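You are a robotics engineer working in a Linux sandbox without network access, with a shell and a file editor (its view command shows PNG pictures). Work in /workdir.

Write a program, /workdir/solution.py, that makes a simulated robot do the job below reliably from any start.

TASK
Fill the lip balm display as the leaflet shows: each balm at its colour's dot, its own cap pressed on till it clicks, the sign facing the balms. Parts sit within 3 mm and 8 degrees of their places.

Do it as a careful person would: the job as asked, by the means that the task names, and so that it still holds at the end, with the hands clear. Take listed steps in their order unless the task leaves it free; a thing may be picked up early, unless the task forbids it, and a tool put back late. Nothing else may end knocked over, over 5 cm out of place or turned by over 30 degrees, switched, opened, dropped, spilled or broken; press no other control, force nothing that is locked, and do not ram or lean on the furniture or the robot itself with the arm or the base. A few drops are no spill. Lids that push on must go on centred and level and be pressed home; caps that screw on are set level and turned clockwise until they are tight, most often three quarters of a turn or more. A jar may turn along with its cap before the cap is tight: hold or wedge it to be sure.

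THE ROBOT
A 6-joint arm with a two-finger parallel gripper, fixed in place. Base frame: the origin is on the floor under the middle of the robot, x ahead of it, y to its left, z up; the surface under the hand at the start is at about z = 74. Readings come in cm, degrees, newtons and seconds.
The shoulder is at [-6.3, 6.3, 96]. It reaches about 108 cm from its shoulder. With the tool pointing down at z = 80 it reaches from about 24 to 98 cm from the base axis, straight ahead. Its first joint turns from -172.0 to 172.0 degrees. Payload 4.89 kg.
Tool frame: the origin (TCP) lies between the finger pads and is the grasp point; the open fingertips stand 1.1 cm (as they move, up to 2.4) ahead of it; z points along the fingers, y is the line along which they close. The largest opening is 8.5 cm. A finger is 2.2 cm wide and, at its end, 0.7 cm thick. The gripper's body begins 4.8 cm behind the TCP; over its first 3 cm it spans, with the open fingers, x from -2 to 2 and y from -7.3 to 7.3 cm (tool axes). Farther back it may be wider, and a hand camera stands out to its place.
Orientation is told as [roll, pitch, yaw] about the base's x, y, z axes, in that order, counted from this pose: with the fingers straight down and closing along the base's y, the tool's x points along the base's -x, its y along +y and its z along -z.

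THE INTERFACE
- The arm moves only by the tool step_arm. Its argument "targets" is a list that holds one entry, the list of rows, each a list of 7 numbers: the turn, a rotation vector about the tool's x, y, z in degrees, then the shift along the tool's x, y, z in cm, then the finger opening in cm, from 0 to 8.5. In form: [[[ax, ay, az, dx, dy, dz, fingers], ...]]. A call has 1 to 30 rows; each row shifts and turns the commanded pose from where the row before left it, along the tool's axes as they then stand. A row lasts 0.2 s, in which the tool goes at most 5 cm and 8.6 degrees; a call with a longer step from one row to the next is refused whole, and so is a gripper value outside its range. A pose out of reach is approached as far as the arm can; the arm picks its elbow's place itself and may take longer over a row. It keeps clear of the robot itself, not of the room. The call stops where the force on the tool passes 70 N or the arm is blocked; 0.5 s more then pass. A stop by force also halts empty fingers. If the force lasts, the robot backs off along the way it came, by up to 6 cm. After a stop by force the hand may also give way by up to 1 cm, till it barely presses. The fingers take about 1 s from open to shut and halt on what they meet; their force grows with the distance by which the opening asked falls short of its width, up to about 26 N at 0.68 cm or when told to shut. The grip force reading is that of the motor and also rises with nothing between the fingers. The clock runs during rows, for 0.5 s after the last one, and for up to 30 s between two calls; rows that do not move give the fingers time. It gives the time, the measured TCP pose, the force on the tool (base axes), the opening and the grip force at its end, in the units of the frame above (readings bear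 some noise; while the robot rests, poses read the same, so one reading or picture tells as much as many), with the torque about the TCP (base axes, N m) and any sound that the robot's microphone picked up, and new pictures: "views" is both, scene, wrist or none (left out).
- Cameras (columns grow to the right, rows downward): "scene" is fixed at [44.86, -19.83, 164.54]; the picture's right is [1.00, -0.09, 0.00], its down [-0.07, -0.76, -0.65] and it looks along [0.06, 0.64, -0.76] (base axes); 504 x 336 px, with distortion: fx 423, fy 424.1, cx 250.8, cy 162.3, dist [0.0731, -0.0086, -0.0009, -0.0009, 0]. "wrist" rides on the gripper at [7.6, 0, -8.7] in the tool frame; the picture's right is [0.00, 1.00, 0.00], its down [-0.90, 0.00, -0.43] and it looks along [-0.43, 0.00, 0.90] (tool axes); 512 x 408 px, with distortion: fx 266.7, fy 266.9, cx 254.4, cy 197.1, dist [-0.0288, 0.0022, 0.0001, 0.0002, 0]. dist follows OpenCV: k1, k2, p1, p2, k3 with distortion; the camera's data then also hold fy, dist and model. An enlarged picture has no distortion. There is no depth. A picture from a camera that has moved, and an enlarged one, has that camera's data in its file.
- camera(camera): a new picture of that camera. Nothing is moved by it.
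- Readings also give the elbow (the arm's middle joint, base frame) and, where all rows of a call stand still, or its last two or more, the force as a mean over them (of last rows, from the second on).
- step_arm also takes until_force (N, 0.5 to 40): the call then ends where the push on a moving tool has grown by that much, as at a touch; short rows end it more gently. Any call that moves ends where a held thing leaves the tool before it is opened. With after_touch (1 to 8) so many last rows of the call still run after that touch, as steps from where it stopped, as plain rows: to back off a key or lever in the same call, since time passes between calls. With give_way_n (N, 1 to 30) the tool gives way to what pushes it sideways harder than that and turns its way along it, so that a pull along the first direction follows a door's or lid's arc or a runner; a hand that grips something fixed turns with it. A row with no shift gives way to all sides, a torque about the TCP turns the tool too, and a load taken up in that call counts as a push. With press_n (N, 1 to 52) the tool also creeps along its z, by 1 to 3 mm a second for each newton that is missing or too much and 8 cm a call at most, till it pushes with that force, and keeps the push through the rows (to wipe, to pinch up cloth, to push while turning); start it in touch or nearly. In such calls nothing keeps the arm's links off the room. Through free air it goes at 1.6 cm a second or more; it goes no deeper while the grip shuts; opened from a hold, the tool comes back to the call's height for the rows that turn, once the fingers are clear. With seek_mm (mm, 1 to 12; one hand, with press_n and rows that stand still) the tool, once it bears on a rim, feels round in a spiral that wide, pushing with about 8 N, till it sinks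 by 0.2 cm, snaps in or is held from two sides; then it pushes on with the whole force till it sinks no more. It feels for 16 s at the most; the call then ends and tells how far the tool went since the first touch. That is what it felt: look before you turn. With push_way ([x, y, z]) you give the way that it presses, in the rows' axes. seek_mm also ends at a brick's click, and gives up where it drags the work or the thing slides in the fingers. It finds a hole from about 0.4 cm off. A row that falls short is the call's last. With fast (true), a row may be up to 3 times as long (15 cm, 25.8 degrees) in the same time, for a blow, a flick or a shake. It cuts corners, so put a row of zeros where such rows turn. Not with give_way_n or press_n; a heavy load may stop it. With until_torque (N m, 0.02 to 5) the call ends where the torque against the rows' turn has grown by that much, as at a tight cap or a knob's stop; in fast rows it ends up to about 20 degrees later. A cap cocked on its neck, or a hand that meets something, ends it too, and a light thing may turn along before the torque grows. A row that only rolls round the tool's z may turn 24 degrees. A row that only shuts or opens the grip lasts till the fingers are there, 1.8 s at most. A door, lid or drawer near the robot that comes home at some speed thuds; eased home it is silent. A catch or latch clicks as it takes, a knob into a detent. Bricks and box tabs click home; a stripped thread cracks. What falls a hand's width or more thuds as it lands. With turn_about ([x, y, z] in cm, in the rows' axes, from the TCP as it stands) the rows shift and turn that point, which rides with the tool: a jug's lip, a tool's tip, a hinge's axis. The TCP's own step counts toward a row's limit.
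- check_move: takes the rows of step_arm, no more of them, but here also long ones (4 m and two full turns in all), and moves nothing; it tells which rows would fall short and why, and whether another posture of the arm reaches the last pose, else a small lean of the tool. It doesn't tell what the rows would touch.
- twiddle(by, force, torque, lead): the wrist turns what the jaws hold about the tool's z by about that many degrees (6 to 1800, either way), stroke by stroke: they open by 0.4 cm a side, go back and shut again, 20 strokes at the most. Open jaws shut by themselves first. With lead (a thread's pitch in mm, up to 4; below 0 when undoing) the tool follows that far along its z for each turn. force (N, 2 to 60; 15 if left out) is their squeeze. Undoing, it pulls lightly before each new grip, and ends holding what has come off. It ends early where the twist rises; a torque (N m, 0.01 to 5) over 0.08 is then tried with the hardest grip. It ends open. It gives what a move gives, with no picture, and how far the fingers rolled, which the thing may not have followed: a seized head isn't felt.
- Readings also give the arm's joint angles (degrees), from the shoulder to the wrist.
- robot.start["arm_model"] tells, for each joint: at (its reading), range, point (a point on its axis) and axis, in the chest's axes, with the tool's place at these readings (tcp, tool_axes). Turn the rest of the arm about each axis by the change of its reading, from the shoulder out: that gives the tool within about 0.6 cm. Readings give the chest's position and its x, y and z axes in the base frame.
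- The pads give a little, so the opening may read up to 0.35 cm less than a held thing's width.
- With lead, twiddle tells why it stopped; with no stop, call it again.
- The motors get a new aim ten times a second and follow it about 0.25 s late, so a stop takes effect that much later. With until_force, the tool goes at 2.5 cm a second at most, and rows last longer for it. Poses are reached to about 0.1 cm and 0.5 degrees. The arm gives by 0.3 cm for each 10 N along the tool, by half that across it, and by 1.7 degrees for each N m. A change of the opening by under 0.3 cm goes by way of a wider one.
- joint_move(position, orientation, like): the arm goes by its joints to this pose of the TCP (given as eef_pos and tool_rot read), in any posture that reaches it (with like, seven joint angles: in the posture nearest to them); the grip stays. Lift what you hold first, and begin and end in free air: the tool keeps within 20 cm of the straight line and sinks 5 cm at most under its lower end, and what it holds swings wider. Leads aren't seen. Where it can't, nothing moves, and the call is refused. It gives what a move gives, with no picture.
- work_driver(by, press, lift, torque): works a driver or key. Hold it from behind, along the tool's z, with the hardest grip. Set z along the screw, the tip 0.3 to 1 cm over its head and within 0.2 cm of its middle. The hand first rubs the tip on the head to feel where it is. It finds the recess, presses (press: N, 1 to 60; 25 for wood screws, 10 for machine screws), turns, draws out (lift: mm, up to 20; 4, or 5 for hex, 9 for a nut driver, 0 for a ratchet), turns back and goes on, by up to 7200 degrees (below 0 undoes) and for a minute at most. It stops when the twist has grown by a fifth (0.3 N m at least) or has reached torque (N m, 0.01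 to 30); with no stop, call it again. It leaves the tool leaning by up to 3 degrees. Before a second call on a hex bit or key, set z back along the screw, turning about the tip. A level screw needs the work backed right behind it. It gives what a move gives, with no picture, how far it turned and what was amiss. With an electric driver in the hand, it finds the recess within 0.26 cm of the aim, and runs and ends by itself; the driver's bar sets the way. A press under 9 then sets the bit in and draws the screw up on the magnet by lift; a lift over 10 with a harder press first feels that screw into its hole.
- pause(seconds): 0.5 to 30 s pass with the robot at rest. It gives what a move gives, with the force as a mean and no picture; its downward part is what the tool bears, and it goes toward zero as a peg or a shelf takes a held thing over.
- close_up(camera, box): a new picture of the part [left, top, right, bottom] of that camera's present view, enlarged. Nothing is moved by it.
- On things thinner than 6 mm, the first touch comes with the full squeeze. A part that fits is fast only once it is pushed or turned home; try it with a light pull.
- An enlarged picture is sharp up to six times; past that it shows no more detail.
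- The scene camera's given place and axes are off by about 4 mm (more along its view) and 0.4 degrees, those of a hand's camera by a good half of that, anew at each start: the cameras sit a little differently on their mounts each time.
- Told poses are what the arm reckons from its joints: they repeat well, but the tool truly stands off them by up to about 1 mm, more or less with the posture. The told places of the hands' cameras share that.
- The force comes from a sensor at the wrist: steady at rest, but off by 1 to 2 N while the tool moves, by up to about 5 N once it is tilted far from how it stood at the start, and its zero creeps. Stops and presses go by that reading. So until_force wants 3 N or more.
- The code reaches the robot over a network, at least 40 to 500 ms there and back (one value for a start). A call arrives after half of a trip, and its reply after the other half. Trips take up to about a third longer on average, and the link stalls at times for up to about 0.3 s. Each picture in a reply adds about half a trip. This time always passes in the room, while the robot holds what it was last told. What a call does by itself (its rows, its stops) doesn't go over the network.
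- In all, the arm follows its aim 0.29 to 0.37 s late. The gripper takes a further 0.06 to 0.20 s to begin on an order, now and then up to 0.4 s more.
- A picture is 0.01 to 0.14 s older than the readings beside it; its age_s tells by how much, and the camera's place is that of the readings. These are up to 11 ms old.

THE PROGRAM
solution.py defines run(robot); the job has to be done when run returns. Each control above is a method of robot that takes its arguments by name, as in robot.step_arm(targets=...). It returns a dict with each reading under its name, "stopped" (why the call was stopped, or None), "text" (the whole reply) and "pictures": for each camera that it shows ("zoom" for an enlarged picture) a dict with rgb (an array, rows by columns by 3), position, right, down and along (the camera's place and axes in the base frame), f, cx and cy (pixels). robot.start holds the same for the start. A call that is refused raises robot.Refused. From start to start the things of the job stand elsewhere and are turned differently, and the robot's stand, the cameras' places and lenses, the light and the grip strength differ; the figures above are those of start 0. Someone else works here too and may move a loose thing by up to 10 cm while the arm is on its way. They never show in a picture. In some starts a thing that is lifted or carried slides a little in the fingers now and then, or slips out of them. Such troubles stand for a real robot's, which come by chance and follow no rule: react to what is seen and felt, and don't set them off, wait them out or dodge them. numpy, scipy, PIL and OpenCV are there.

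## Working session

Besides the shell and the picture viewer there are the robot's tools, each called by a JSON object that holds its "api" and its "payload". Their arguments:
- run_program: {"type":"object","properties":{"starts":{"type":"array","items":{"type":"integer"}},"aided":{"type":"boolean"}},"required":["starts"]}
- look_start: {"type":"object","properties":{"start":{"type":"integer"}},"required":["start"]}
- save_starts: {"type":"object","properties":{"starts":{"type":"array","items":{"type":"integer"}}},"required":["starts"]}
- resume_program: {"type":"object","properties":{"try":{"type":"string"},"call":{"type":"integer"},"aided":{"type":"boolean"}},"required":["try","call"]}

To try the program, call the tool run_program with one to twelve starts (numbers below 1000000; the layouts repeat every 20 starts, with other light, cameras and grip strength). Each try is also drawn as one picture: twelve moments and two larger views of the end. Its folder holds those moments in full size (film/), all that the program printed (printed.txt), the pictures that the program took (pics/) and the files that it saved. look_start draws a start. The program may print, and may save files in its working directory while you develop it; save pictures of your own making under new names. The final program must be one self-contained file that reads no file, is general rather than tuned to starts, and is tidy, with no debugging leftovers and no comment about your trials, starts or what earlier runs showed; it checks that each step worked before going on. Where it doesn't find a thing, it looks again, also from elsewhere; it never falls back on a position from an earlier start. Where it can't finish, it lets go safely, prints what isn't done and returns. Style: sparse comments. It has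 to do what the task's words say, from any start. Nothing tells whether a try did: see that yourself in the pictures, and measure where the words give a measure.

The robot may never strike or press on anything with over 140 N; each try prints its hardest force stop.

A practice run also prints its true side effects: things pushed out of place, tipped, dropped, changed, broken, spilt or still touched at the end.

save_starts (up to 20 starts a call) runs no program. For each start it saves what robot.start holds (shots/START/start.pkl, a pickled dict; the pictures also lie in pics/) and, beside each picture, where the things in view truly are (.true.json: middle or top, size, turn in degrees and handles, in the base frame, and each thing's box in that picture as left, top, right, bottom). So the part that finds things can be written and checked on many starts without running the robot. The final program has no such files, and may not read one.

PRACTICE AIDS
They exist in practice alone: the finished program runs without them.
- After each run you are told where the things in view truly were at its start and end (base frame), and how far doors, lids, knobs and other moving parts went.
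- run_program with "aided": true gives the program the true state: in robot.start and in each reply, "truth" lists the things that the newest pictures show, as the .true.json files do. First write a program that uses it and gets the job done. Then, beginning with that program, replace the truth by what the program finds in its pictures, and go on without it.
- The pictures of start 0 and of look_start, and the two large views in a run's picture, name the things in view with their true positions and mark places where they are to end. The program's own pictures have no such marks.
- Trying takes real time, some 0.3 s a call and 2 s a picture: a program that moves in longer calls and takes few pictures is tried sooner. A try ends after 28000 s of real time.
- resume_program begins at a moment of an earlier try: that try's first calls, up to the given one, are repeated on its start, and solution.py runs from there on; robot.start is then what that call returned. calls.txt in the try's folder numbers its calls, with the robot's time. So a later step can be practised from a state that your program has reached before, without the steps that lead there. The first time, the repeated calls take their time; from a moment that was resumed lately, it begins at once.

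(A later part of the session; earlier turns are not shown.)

```bash
mkdir -p /workdir/dev && cd /workdir && cat > dev/lib0.py <<'EOF'
import numpy as np, cv2, pickle, math
from scipy.spatial.transform import Rotation as Rot
R0=np.diag([-1.,1,-1])
def unit(v):
    v=np.asarray(v,float); return v/np.linalg.norm(v)
def rot_of(r): return Rot.from_euler('xyz',r['tool_rot'],degrees=True).as_matrix()@R0
def tool(yaw,tilt=0):
    "tilt>0: fingers point toward the heading yaw"
    return Rot.from_euler('z',yaw,degrees=True).as_matrix()@Rot.from_euler('y',-tilt,degrees=True).as_matrix()@R0
CAM=np.array([7.6,0,-8.7]); LOOK=unit([-0.429,0,0.9033])
class Arm:
    def __init__(s,robot):
        s.r=robot; s.last=robot.start; s.p=np.array(s.last['eef_pos'],float); s.R=rot_of(s.last); s.w=8.5
    def rows(s,p,R,w,step=4.5,turn=8):
        rv=Rot.from_matrix(s.R.T@R).as_rotvec()
        n=max(1,int(np.ceil(max(np.linalg.norm(p-s.p)/step,np.degrees(np.linalg.norm(rv))/turn))))
        out=[];Rc=s.R
        for i in range(n):
            out.append([*np.degrees(rv/n),*(Rc.T@(p-s.p)/n),w]); Rc=Rc@Rot.from_rotvec(rv/n).as_matrix()
        return [[float(x) for x in r] for r in out]
    def go(s,p=None,R=None,w=None,step=4.5,turn=8,still=0,v=True,**kw):
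        p=s.p if p is None else np.array(p,float); R=s.R if R is None else R; w=s.w if w is None else w
        rows=s.rows(p,R,w,step,turn)+[[0,0,0,0,0,0,w]]*still
        for i in range(0,len(rows),30):
            s.last=s.r.step_arm(targets=[rows[i:i+30]],**kw)
            if s.last['stopped']: break
        s.p,s.R,s.w=p,R,w
        m=np.array(s.last['eef_pos']); 
        if v: print('go',p.round(2),'err',(m-p).round(2),np.degrees(Rot.from_matrix(rot_of(s.last)@R.T).as_rotvec()).round(2),'F',s.last['force'],'w',s.last['width'],s.last['gripper_force'],'t',s.last['t'],s.last['stopped'],s.last['joint angles'])
        if s.last['stopped']: s.p,s.R=m,rot_of(s.last)
        return s.last
    def view(s,target,yaw,tilt,dist):
        R=tool(yaw,tilt); p=np.array(target)-R@(LOOK*dist+CAM); return p,R
def project(pic,P):
    d=np.asarray(P,float)-pic['position']; z=d@pic['along']; x=d@pic['right']/z; y=d@pic['down']/z
    k=pic.get('dist')
    if k is not None:
        r2=x*x+y*y; g=1+k[0]*r2+k[1]*r2*r2
        x,y=x*g+2*k[2]*x*y+k[3]*(r2+2*x*x),y*g+k[2]*(r2+2*y*y)+2*k[3]*x*y
    return np.stack([pic['cx']+pic['f']*x,pic['cy']+pic.get('fy',pic['f'])*y],-1)
EOF
cat > solution.py <<'EOF'
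exec(open('/workdir/dev/lib0.py').read())
def run(robot):
    a=Arm(robot)
    T={t['name']:t for t in robot.start['truth']}
    print(robot.start.keys())
    def shot(name,target,yaw,tilt,dist,half=None):
        p,R=a.view(target,yaw,tilt,dist)
        a.go([a.p[0],a.p[1],max(a.p[2],95)],v=False)
        a.go([p[0],p[1],max(p[2],95)],R,v=False)
        a.go(p,R,still=1)
        r=robot.camera(camera='wrist'); pic=r['pictures']['wrist']
        out=[pic]
        if half:
            u,v=project(pic,target)
            z=robot.close_up(camera='wrist',box=[int(u-half[0]),int(v-half[1]),int(u+half[0]),int(v+half[1])])
            print(name,z['text'],{k:(x if k!='rgb' else x.shape) for k,x in z['pictures']['zoom'].items()})
            out.append(z['pictures']['zoom'])
        pickle.dump(out,open(name+'.pkl','wb'))
    b=T['marble display block']['centre']
    shot('leaf',[66,65,89],45,45,38,(170,130))
    for l,t in ((80,60),(250,60),(80,200),(250,200)):
        robot.close_up(camera='wrist',box=[l,t,l+180,t+140])
    shot('block',[b[0],b[1],77.5],-32,-25,25,(150,110))
    shot('block2',[b[0],b[1],77.5],58,0,25,(130,130))
    shot('rb',T['red lip balm']['centre'],90,0,20,(60,48))
    shot('gb',T['green lip balm']['centre'],45,15,20,(60,48))
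    shot('oc',T['orange balm cap']['centre'],-45,15,18,(42,34))
    shot('bc',T['blue balm cap']['centre'],0,15,18,(42,34))
    shot('sign',T['header sign']['centre'],45,30,28,(120,90))
    print(a.last['text'])
EOF
```

```text
(no output)
```

{"api": "run_program", "payload": {"starts": [0], "aided": true}}

```text
start 0: the program ran to its end; ended at 60 s after 44 calls; force stops 0; side effects: none; picture: runs/003_start0/film.png
truly, at the start (base frame, cm): marble display block middle [53.5, 41.7, 76.0], turned 58.0 degrees; red lip balm middle [29.5, 89.2, 74.8], turned -134.0 degrees; orange lip balm middle [25.3, 81.7, 77.2], turned 132.0 degrees; yellow lip balm middle [46.0, 72.1, 77.8], turned 127.0 degrees; green lip balm middle [37.2, 54.9, 77.2], turned 136.0 degrees; blue lip balm middle [39.8, 70.6, 77.8], turned -108.0 degrees; purple lip balm middle [26.7, 75.4, 77.8], turned 96.0 degrees; header sign middle [78.5, 37.9, 79.6], turned -45.0 degrees; red balm cap middle [66.5, 34.9, 75.6], turned -45.0 degrees; orange balm cap middle [71.5, 23.6, 74.9], turned 135.0 degrees; yellow balm cap middle [69.6, 29.8, 75.6], turned 152.0 degrees; green balm cap middle [89.8, 27.1, 75.0], turned -7.0 degrees; blue balm cap middle [59.2, 33.9, 75.0], turned -134.0 degrees; purple balm cap middle [76.7, 32.4, 75.6], turned -45.0 degrees
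truly, at the end (base frame, cm): marble display block middle [53.5, 41.7, 76.0], turned 58.0 degrees; red lip balm middle [29.5, 89.2, 74.8], turned -134.0 degrees; orange lip balm middle [25.3, 81.7, 77.2], turned 132.0 degrees; yellow lip balm middle [46.0, 72.1, 77.8], turned 127.0 degrees; green lip balm middle [37.2, 54.9, 77.2], turned 136.0 degrees; blue lip balm middle [39.8, 70.6, 77.8], turned -108.0 degrees; purple lip balm middle [26.7, 75.4, 77.8], turned 96.0 degrees; header sign middle [78.5, 37.9, 79.6], turned -45.0 degrees; red balm cap middle [66.5, 34.9, 75.6], turned -45.0 degrees; orange balm cap middle [71.5, 23.6, 74.9], turned 135.0 degrees; yellow balm cap middle [69.6, 29.8, 75.6], turned 152.0 degrees; green balm cap middle [89.8, 27.1, 75.0], turned -7.0 degrees; blue balm cap middle [59.2, 33.9, 75.0], turned -134.0 degrees; purple balm cap middle [76.7, 32.4, 75.6], turned -45.0 degrees; lip balm leaflet middle [66.9, 63.8, 89.0], turned -45.0 degrees; lip balm kit board middle [56.9, 53.8, 75.8], turned -45.0 degrees
 has an f, cx and cy of its own {'position': array([30.08, 78.61, 92.84]), 'right': array([-9.998e-01,  2.210e-02, -5.000e-04]), 'down': array([0.0196, 0.8988, 0.4379]), 'along': array([ 0.0101,  0.4378, -0.8991]), 'f': 1133.8, 'cx': 214.9, 'cy': 119.7, 'age_s': 0.037, 'rgb': (410, 512, 3)}
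go [34.82 52.52 85.99] err [ 0.03 -2.11 -0.28] [ 0.56 -0.15 -1.02] F [0.0, 0.5, 0.1] w 8.5 0.1 t 37.2 None [47.1, 20.2, 0.0, 118.6, 154.3, 90.6, 3.1]
gb 4.25 times; it has an f, cx and cy of its own {'position': array([27.92, 43.78, 92.16]), 'right': array([-0.694 ,  0.7199,  0.0056]), 'down': array([0.5469, 0.5221, 0.6544]), 'along': array([ 0.4683,  0.4572, -0.7561]), 'f': 1134.2, 'cx': 176.4, 'cy': 145.3, 'age_s': 0.034, 'rgb': (410, 512, 3)}
go [70.03 25.07 82.17] err [-0.61 -2.83 -0.42] [ 0.35 -0.07 -0.92] F [-0.7, 0.4, -0.2] w 8.5 0.1 t 45.1 None [12.3, 35.7, 0.0, 97.3, 141.2, 102.4, 57.4]
oc 6.01 times; it has an f, cx and cy of its own {'position': array([62.76, 29.12, 88.29]), 'right': array([0.7185, 0.6956, 0.0037]), 'down': array([ 0.5298, -0.5507,  0.645 ]), 'along': array([ 0.4507, -0.4615, -0.7642]), 'f': 1601.7, 'cx': 29.2, 'cy': 301.7, 'age_s': 0.031, 'rgb': (410, 512, 3)}
go [57.13 33.9  82.27] err [-0.37 -2.59 -0.45] [ 0.39  0.1  -1.3 ] F [-0.7, 0.3, 0.1] w 8.5 0.0 t 51.9 None [20.8, 26.8, 0.0, 115.7, 156.5, 95.2, 21.5]
bc 6.01 times; it has an f, cx and cy of its own {'position': array([47.14, 31.53, 88.36]), 'right': array([0.0223, 0.9997, 0.0066]), 'down': array([ 0.7623, -0.0213,  0.6468]), 'along': array([ 0.6468, -0.0093, -0.7627]), 'f': 1603.8, 'cx': 29.2, 'cy': 163.2, 'age_s': 0.021, 'rgb': (410, 512, 3)}
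go [69.93 29.33 91.76] err [-0.52 -2.89 -0.4 ] [ 0.27 -0.15 -1.15] F [-0.1, 0.1, -0.8] w 8.5 0.1 t 58.2 None [4.7, 24.8, 0.0, 107.6, 156.8, 71.4, -35.0]
sign 2.11 times; it has an f, cx and cy of its own {'position': array([61.51, 18.91, 95.11]), 'right': array([-0.6924,  0.7215,  0.0021]), 'down': array([0.4075, 0.3887, 0.8263]), 'along': array([ 0.5954,  0.573 , -0.5632]), 'f': 563.2, 'cx': 220.1, 'cy': 177.0, 'age_s': 0.034, 'rgb': (410, 512, 3)}
t: 58.2
eef_pos: [69.41, 26.44, 91.36]
tool_rot: [0.1, -30.3, 43.8]
force: [-0.1, 0.1, -0.8]
wrist_torque: [0.05, -0.06, 0.01]
width: 8.5
gripper_force: 0.1
joint angles: [4.7, 24.8, 0.0, 107.6, 156.8, 71.4, -35.0]
elbow: [23.71, 2.19, 134.59]
joints allow a turn about the tool's z of: [210.0, -140.0]
chest position: [0.0, 0.0, 96.02]
chest axes: [[1.0, 0.0, 0.0], [0.0, 1.0, 0.0], [0.0, 0.0, 1.0]]
```

```bash
cd /workdir; ls runs/003_start0 runs/003_start0/pics; cut -c1-200 runs/003_start0/printed.txt | grep -E "^go|dict"; head -c 1500 runs/003_start0/calls.txt
```

```text
runs/003_start0:
bc.pkl
block.pkl
block2.pkl
calls.txt
film
film.png
gb.pkl
leaf.pkl
oc.pkl
pics
printed.txt
rb.pkl
sign.pkl
solution.py

runs/003_start0/pics:
000_scene.json
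000_scene.png
000_wrist.json
000_wrist.png
005_wrist.json
005_wrist.png
006_zoom.json
006_zoom.png
007_zoom.json
007_zoom.png
008_zoom.json
008_zoom.png
009_zoom.json
009_zoom.png
010_zoom.json
010_zoom.png
015_wrist.json
015_wrist.png
016_zoom.json
016_zoom.png
021_wrist.json
021_wrist.png
022_zoom.json
022_zoom.png
027_wrist.json
027_wrist.png
028_zoom.json
028_zoom.png
033_wrist.json
033_wrist.png
034_zoom.json
034_zoom.png
039_wrist.json
039_wrist.png
040_zoom.json
040_zoom.png
045_wrist.json
045_wrist.png
046_zoom.json
046_zoom.png
051_wrist.json
051_wrist.png
052_zoom.json
052_zoom.png
dict_keys(['stopped', 'text', 't', 'eef_pos', 'tool_rot', 'force', 'wrist_torque', 'width', 'gripper_force', 'joint angles', 'elbow', 'chest position', 'chest axes', 'truth', 'pictures', 'arm_model'])
go [ 48.84  47.84 100.97] err [ 0.   -0.02 -0.07] [ 0.21 -0.21  0.1 ] F [-0.6, 0.4, -0.6] w 8.5 0.0 t 5.0 None [32.8, 12.4, 0.0, 120.2, 177.3, 81.3, -8.7]
go [56.07 40.09 91.4 ] err [-0.02 -0.01 -0.02] [ 0.13  0.04 -0.14] F [1.4, -0.3, -0.6] w 8.5 0.2 t 14.7 None [19.2, 30.6, 0.0, 84.2, 98.6, 70.6, 48.5]
go [51.84 39.05 91.38] err [-0.05  0.01 -0.04] [ 0.   0.  -0.2] F [0.4, -0.3, -0.2] w 8.5 0.1 t 21.8 None [27.6, 20.8, 0.0, 100.3, 121.1, 90.0, -30.2]
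go [29.5  88.22 84.17] err [ 0.78 -2.02 -0.02] [ 0.5  -0.11 -1.2 ] F [-0.2, 0.5, -0.3] w 8.5 0.1 t 29.6 None [65.6, 67.7, 0.0, 28.0, 96.2, 89.9, -23.1]
go [34.82 52.52 85.99] err [ 0.03 -2.11 -0.28] [ 0.56 -0.15 -1.02] F [0.0, 0.5, 0.1] w 8.5 0.1 t 37.2 None [47.1, 20.2, 0.0, 118.6, 154.3, 90.6, 3.1]
go [70.03 25.07 82.17] err [-0.61 -2.83 -0.42] [ 0.35 -0.07 -0.92] F [-0.7, 0.4, -0.2] w 8.5 0.1 t 45.1 None [12.3, 35.7, 0.0, 97.3, 141.2, 102.4, 57.4]
go [57.13 33.9  82.27] err [-0.37 -2.59 -0.45] [ 0.39  0.1  -1.3 ] F [-0.7, 0.3, 0.1] w 8.5 0.0 t 51.9 None [20.8, 26.8, 0.0, 115.7, 156.5, 95.2, 21.5]
go [69.93 29.33 91.76] err [-0.52 -2.89 -0.4 ] [ 0.27 -0.15 -1.15] F [-0.1, 0.1, -0.8] w 8.5 0.1 t 58.2 None [4.7, 24.8, 0.0, 107.6, 156.8, 71.4, -35.0]
1 1.0 s step_arm
2 3.6 s step_arm
3 5.0 s step_arm
4 5.4 s camera
5 6.0 s close_up
6 6.6 s close_up
7 7.2 s close_up
8 7.7 s close_up
9 8.3 s close_up
10 9.7 s step_arm
11 13.3 s step_arm
12 14.7 s step_arm
13 15.0 s camera
14 15.7 s close_up
15 17.0 s step_arm
16 20.4 s step_arm
17 21.8 s step_arm
18 22.2 s camera
19 22.8 s close_up
20 24.2 s step_arm
21 27.8 s step_arm
22 29.6 s step_arm
23 30.0 s camera
24 30.6 s close_up
25 32.4 s step_arm
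26 35.4 s step_arm
27 37.2 s step_arm
28 37.6 s camera
29 38.2 s close_up
30 40.0 s step_arm
31 43.4 s step_arm
32 45.1 s step_arm
33 45.5 s camera
34 46.1 s close_up
35 47.9 s step_arm
36 50.1 s step_arm
37 51.9 s step_arm
38 52.3 s camera
39 52.9 s close_up
40 54.6 s step_arm
41 56.8 s step_arm
42 58.2 s step_arm
43 58.6 s camera
44 59.2 s close_up
```

```bash
cd /workdir; cat > dev/tile.py <<'EOF'
import sys
from PIL import Image
out,cols=sys.argv[1],int(sys.argv[2]); fs=sys.argv[3:]
ims=[Image.open(f).convert('RGB') for f in fs]
w=max(i.width for i in ims); h=max(i.height for i in ims)
im=Image.new('RGB',(w*cols,h*((len(ims)+cols-1)//cols)))
for k,i in enumerate(ims): im.paste(i,((k%cols)*w,(k//cols)*h))
im.save(out)
EOF
P=runs/003_start0/pics; python3 dev/tile.py pics/a.png 3 $P/005_wrist.png $P/007_zoom.png $P/008_zoom.png $P/006_zoom.png $P/009_zoom.png $P/010_zoom.png
python3 dev/tile.py pics/b.png 3 $P/015_wrist.png $P/016_zoom.png $P/022_zoom.png $P/028_zoom.png $P/034_zoom.png $P/040_zoom.png $P/046_zoom.png $P/052_zoom.png $P/039_wrist.png
```

```text
(no output)
```

View /workdir/pics/a.png

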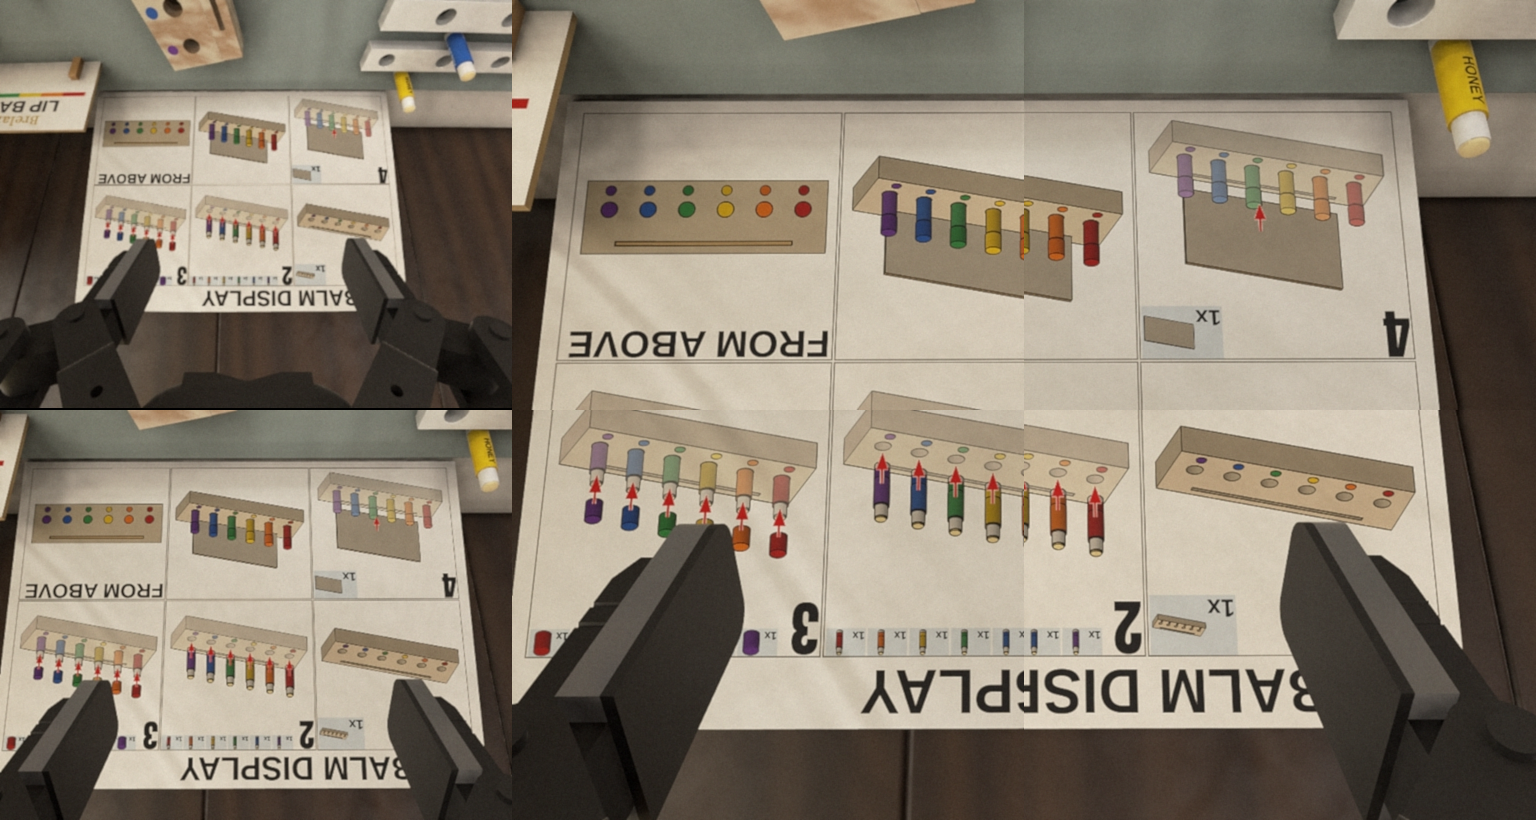

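View /workdir/pics/b.png

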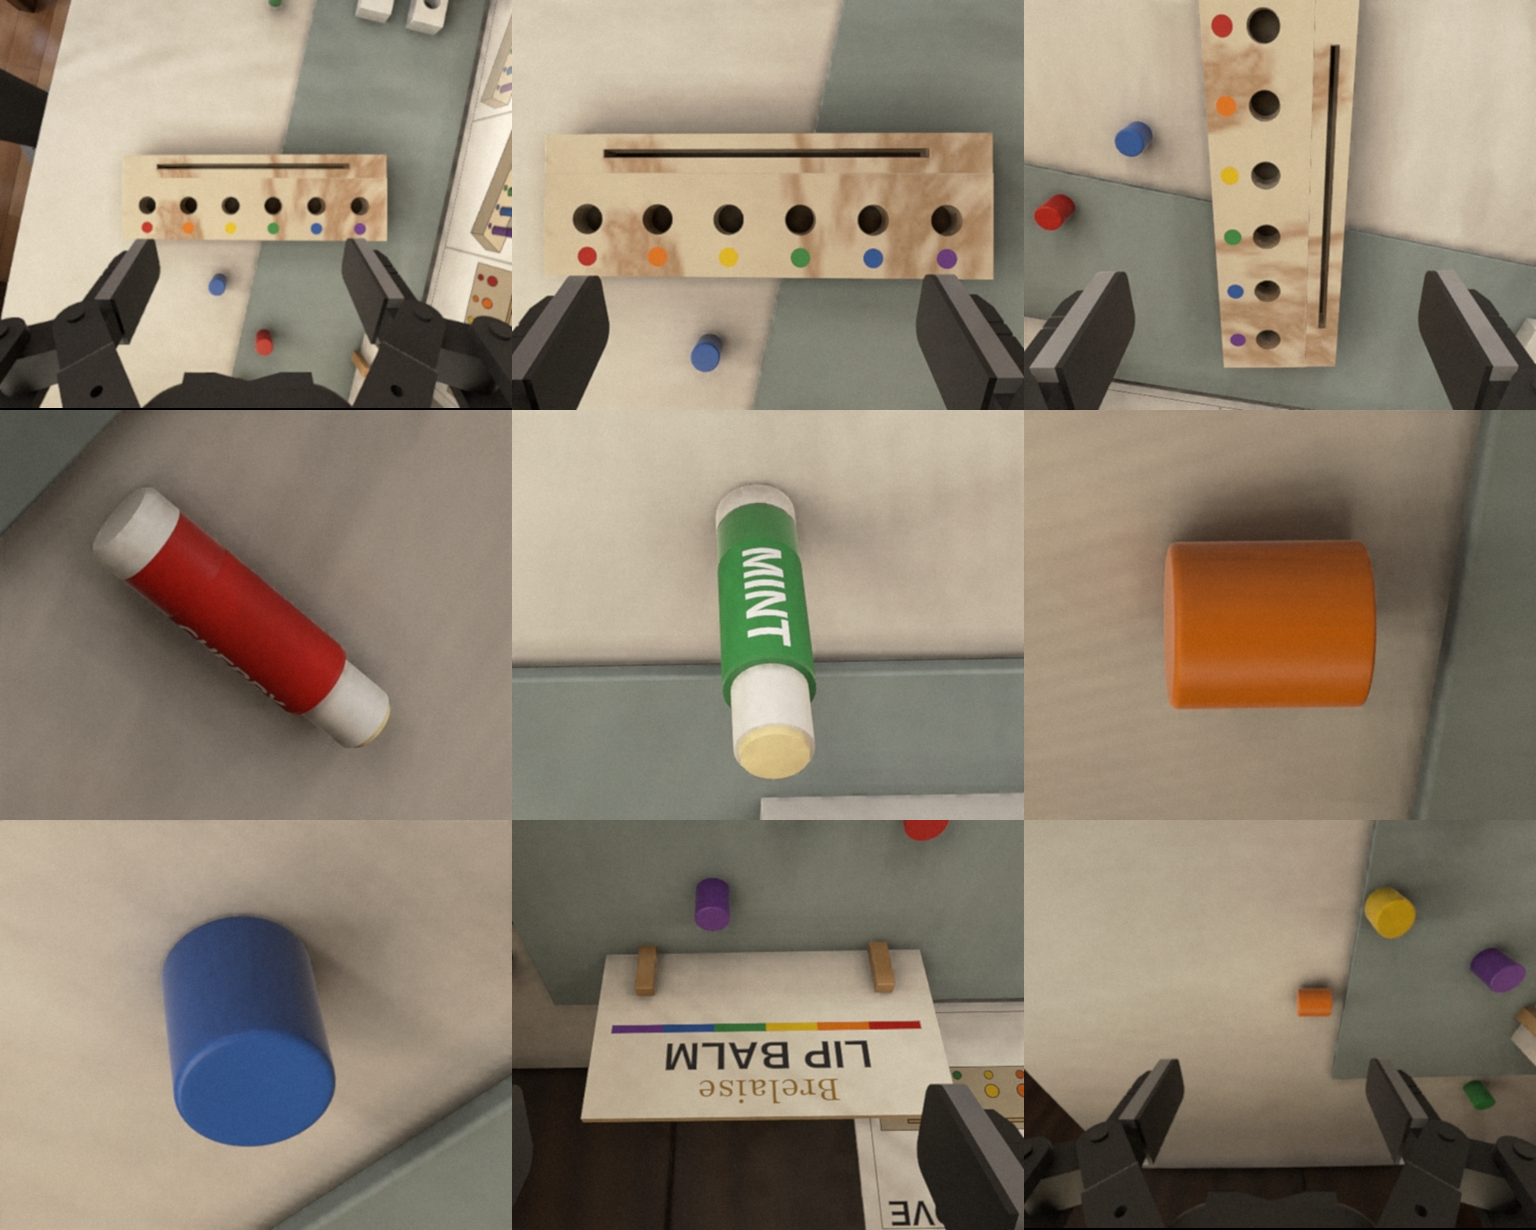

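```bash
cd /workdir && python3 - <<'EOF'
s=open('dev/lib0.py').read()
s=s.replace("""        p=s.p if p is None""","""        s.p,s.R=np.array(s.last['eef_pos'],float),rot_of(s.last)
        p=s.p if p is None""")
s=s.replace("""    def view(s,""","""    def rel(s,d,n=1,w=None,still=0,**kw):
        if w is not None: s.w=w
        d=rot_of(s.last).T@np.array(d,float)/n
        s.last=r=s.r.step_arm(targets=[[[0,0,0,*map(float,d),s.w]]*n+[[0,0,0,0,0,0,s.w]]*still],**kw)
        print('rel',r['eef_pos'],r['tool_rot'],'F',r['force'],r['wrist_torque'],'w',r['width'],r['gripper_force'],'t',r['t'],r['stopped'],{k:v for k,v in r.items() if k not in KN})
        return r
    def zoom(s,target,half,cam='wrist'):
        pic=s.r.camera(camera=cam)['pictures'][cam]
        u,v=project(pic,target)
        s.z=s.r.close_up(camera=cam,box=[int(u-half[0]),int(v-half[1]),int(u+half[0]),int(v+half[1])])
        return s.z['pictures']['zoom']
    def view(s,""")
s+="""
KN=['stopped', 'text', 't', 'eef_pos', 'tool_rot', 'force', 'wrist_torque', 'width', 'gripper_force', 'joint angles', 'elbow', 'chest position', 'chest axes', 'truth', 'pictures', 'arm_model',"joints allow a turn about the tool's z of"]
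"""
open('dev/lib0.py','w').write(s)
EOF
cat > solution.py <<'EOF'
exec(open('/workdir/dev/lib0.py').read())
def run(robot):
    a=Arm(robot)
    T={t['name']:t for t in robot.start['truth']}
    def tr(*names):
        r=robot.camera(camera='scene')
        for t in r['truth']:
            if any(n in t['name'] for n in names): print('   TRUE',t['name'],t['centre'],t['yaw'],t['tilt'],t['foot_top_z'])
    b=T['marble display block']; Rb=Rot.from_euler('z',b['yaw'],degrees=True).as_matrix(); cb=np.array(b['centre'])
    H=cb+Rb@[2,-0.75,1.5]; Y=b['yaw']
    for tgt,tilt,h in ((H+Rb@[0,-1,0],-25,(42,34)),(cb+Rb@[9,2.9,1.5],-25,(42,34)),(H,15,(42,34))):
        p,R=a.view(tgt,Y+90,tilt,17); a.go(p,R); a.go(p,R,still=2); a.zoom(tgt,h)
    g=np.array(T['green lip balm']['centre'])
    R=tool(Y)
    a.go([*a.p[:2],92],R,w=3.5); a.go([g[0],g[1],92],R); a.go([g[0],g[1],85],R);a.go([g[0],g[1],g[2]+2.2],R,step=2)
    a.zoom(g,(85,68))
    a.rel([0,0,0],w=0); a.rel([0,0,0],still=1)
    a.go([g[0],g[1],88],R); tr('green lip')
    a.go([H[0],H[1],88],R); a.go([H[0],H[1],H[2]+5.4+0.5],R);a.go([H[0],H[1],H[2]+5.4+0.5],R,still=2); a.zoom(H+[0,0,1],(60,48)); tr('green lip')
    for i in range(12):
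        r=a.rel([0,0,-0.25],still=1)
        if abs(r['force'][2])>10: break
    tr('green lip','block')
    a.rel([0,0,0],w=3.0); a.rel([0,0,8],n=4); tr('green lip','block')
    g=np.array(T['red balm cap']['centre'])
    a.go([g[0],g[1],88],R); a.go([g[0],g[1],81],R);a.go([g[0],g[1],g[2]+2.0],R,step=2)
    a.rel([0,0,0],w=0); a.go([g[0],g[1],90],R); tr('red balm')
    a.zoom(a.p+[0,0,-2],(50,40))
    a.go([g[0],g[1],g[2]+2.02],R,step=2); a.rel([0,0,0],w=3.0); a.rel([0,0,8],n=4)
    g=np.array(T['green balm cap']['centre'])
    a.go([g[0],g[1],88],R); a.go([g[0],g[1],81],R);a.go([g[0],g[1],g[2]+2.0],R,step=2)
    a.rel([0,0,0],w=0); a.go([g[0],g[1],90],R)
    a.go([H[0],H[1],90],R); a.go([H[0],H[1],86],R);a.go([H[0],H[1],86],R,still=2); a.zoom(H+[0,0,5],(50,40)); tr('green')
    for i in range(25):
        r=a.rel([0,0,-0.15],still=1)
        if abs(r['force'][2])>30: break
    print(r['text'])
    tr('green','block')
    a.rel([0,0,0],w=3.0); a.rel([0,0,3],n=4); tr('green','block'); a.zoom(H+[0,0,4],(50,40))
    g=np.array(T['header sign']['centre'])
    a.go([*a.p[:2],95],R); a.go([g[0],g[1],95],R); a.go([g[0],g[1],g[2]+5],R); a.go([g[0],g[1],g[2]+5],R)
    a.rel([0,0,0],w=0); a.rel([0,0,4],n=8); a.go([g[0],g[1],95],R); robot.camera(camera='wrist'); tr('sign')
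    S=cb+Rb@[0,2.93,1.5]
    a.go([S[0],S[1],95],R); a.go(S+[0,0,10.4],R);a.go(S+[0,0,10.4],R,still=2); robot.camera(camera='wrist'); tr('sign')
    for i in range(12):
        r=a.rel([0,0,-0.25],still=1)
        if abs(r['force'][2])>10: break
    a.rel([0,0,0],w=3.0); a.rel([0,0,8],n=4); tr('sign','block')
EOF
```

```text
(no output)
```

{"api": "run_program", "payload": {"starts": [4], "aided": true}}

```text
start 4: the program ran to its end; ended at 135 s after 124 calls; force stops 0; side effects: none; picture: runs/004_start4/film.png
truly, at the start (base frame, cm): marble display block middle [49.5, 39.3, 76.1], turned -45.0 degrees; red lip balm middle [18.3, 67.5, 77.2], turned -150.0 degrees; orange lip balm middle [22.0, 58.6, 77.8], turned -18.0 degrees; yellow lip balm middle [39.3, 60.2, 77.8], turned -112.0 degrees; green lip balm middle [27.6, 47.0, 77.2], turned 78.0 degrees; blue lip balm middle [34.3, 58.8, 77.8], turned -45.0 degrees; purple lip balm middle [25.5, 56.2, 77.8], turned -24.0 degrees; header sign middle [71.4, 23.8, 79.6], turned -45.0 degrees; red balm cap middle [53.8, 23.3, 75.6], turned -119.0 degrees; orange balm cap middle [69.8, 10.1, 75.6], turned -144.0 degrees; yellow balm cap middle [57.6, 11.8, 75.0], turned -103.0 degrees; green balm cap middle [75.6, 11.0, 75.6], turned -54.0 degrees; blue balm cap middle [39.3, 26.2, 75.0], turned 156.0 degrees; purple balm cap middle [66.6, 13.9, 75.6], turned 10.0 degrees; lip balm leaflet middle [56.5, 53.7, 89.0], turned -45.0 degrees; lip balm kit board middle [49.9, 39.7, 75.8], turned -45.0 degrees
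truly, at the end (base frame, cm): marble display block middle [49.5, 39.3, 76.1], turned -45.0 degrees; red lip balm middle [18.3, 67.5, 77.2], turned -150.0 degrees; orange lip balm middle [22.0, 58.6, 77.8], turned -18.0 degrees; yellow lip balm middle [39.3, 60.3, 77.8], turned -112.0 degrees; green lip balm middle [50.5, 37.4, 79.0], turned 76.0 degrees; blue lip balm middle [34.3, 58.8, 77.8], turned -45.0 degrees; purple lip balm middle [25.5, 56.2, 77.8], turned -24.0 degrees; header sign middle [51.4, 41.2, 80.8], turned -45.0 degrees; red balm cap middle [53.9, 23.3, 75.6], turned -120.0 degrees; orange balm cap middle [69.8, 10.1, 75.6], turned -144.0 degrees; yellow balm cap middle [57.6, 11.8, 75.0], turned -103.0 degrees; green balm cap middle [50.5, 37.4, 81.7], turned -56.0 degrees; blue balm cap middle [39.3, 26.2, 75.0], turned 156.0 degrees; purple balm cap middle [66.6, 13.9, 75.6], turned 10.0 degrees; lip balm leaflet middle [56.4, 53.4, 89.0], turned -45.0 degrees; lip balm kit board middle [49.9, 39.7, 75.8], turned -45.0 degrees
 -44.9] F [-0.1, -0.3, -0.4] [0.03, -0.01, 0.0] w 0.4 28.9 t 119.9 None {'hardest press of base, trunk or arm so far': '56 N', 'stops so far': 2}
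rel [51.56, 41.46, 87.54] [-0.3, 0.0, -44.9] F [-0.3, -0.5, -0.1] [0.07, -0.04, 0.01] w 0.4 28.9 t 121.1 None {'hardest press of base, trunk or arm so far': '56 N', 'stops so far': 2}
rel [51.55, 41.46, 87.34] [-0.3, 0.0, -44.9] F [-0.2, 0.0, -0.5] [-0.01, -0.01, 0.02] w 0.4 28.7 t 122.2 None {'hardest press of base, trunk or arm so far': '56 N', 'stops so far': 2}
rel [51.55, 41.46, 87.01] [-0.3, 0.0, -44.9] F [0.0, -0.5, -0.2] [0.08, 0.0, 0.01] w 0.4 29.3 t 123.4 None {'hardest press of base, trunk or arm so far': '56 N', 'stops so far': 2}
rel [51.57, 41.44, 86.82] [-0.3, 0.0, -44.9] F [-0.2, -0.2, -1.0] [0.03, -0.03, 0.02] w 0.4 29.0 t 124.5 None {'hardest press of base, trunk or arm so far': '56 N', 'stops so far': 2}
rel [51.55, 41.46, 86.6] [-0.3, 0.0, -44.9] F [-0.5, -0.9, 0.2] [0.12, -0.09, 0.02] w 0.4 29.3 t 125.7 None {'hardest press of base, trunk or arm so far': '56 N', 'stops so far': 2}
rel [51.55, 41.46, 86.29] [-0.3, 0.0, -44.9] F [-0.6, -0.4, -0.5] [0.06, -0.1, 0.03] w 0.4 28.9 t 126.9 None {'hardest press of base, trunk or arm so far': '56 N', 'stops so far': 2}
rel [51.55, 41.48, 86.06] [-0.3, 0.0, -44.9] F [0.2, 0.6, -0.2] [-0.09, 0.03, 0.01] w 0.4 28.9 t 128.0 None {'hardest press of base, trunk or arm so far': '56 N', 'stops so far': 2}
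rel [51.56, 41.43, 85.8] [-0.3, 0.1, -44.9] F [0.9, -0.4, 1.2] [0.07, 0.17, 0.02] w 0.4 29.0 t 129.2 None {'hardest press of base, trunk or arm so far': '56 N', 'stops so far': 2}
rel [51.57, 41.44, 85.79] [-0.3, 0.1, -44.9] F [0.2, -0.6, 4.9] [0.07, 0.17, 0.02] w 0.4 29.3 t 130.3 None {'hardest press of base, trunk or arm so far': '56 N', 'stops so far': 2}
rel [51.59, 41.46, 85.78] [-0.3, 0.1, -44.9] F [-1.3, -0.8, 11.4] [0.01, 0.17, -0.01] w 0.4 28.9 t 131.5 None {'hardest press of base, trunk or arm so far': '56 N', 'stops so far': 2}
rel [51.58, 41.44, 85.79] [-0.3, 0.1, -44.9] F [-0.5, 0.0, -0.7] [-0.01, -0.07, 0.01] w 3.0 0.1 t 133.5 None {'mean force': [-0.52, 0.01, -0.52], 'hardest press of base, trunk or arm so far': '56 N', 'stops so far': 2}
rel [51.53, 41.39, 93.27] [0.0, 0.1, -44.9] F [-0.3, -0.2, -0.1] [0.03, -0.05, 0.0] w 3.0 0.0 t 135.0 None {'hardest press of base, trunk or arm so far': '56 N', 'stops so far': 2}
   TRUE marble display block [49.5, 39.3, 76.1] -45.0 0 [74.6, 77.6]
   TRUE header sign [51.4, 41.2, 80.8] -45.0 3 [75.8, 85.8]
```

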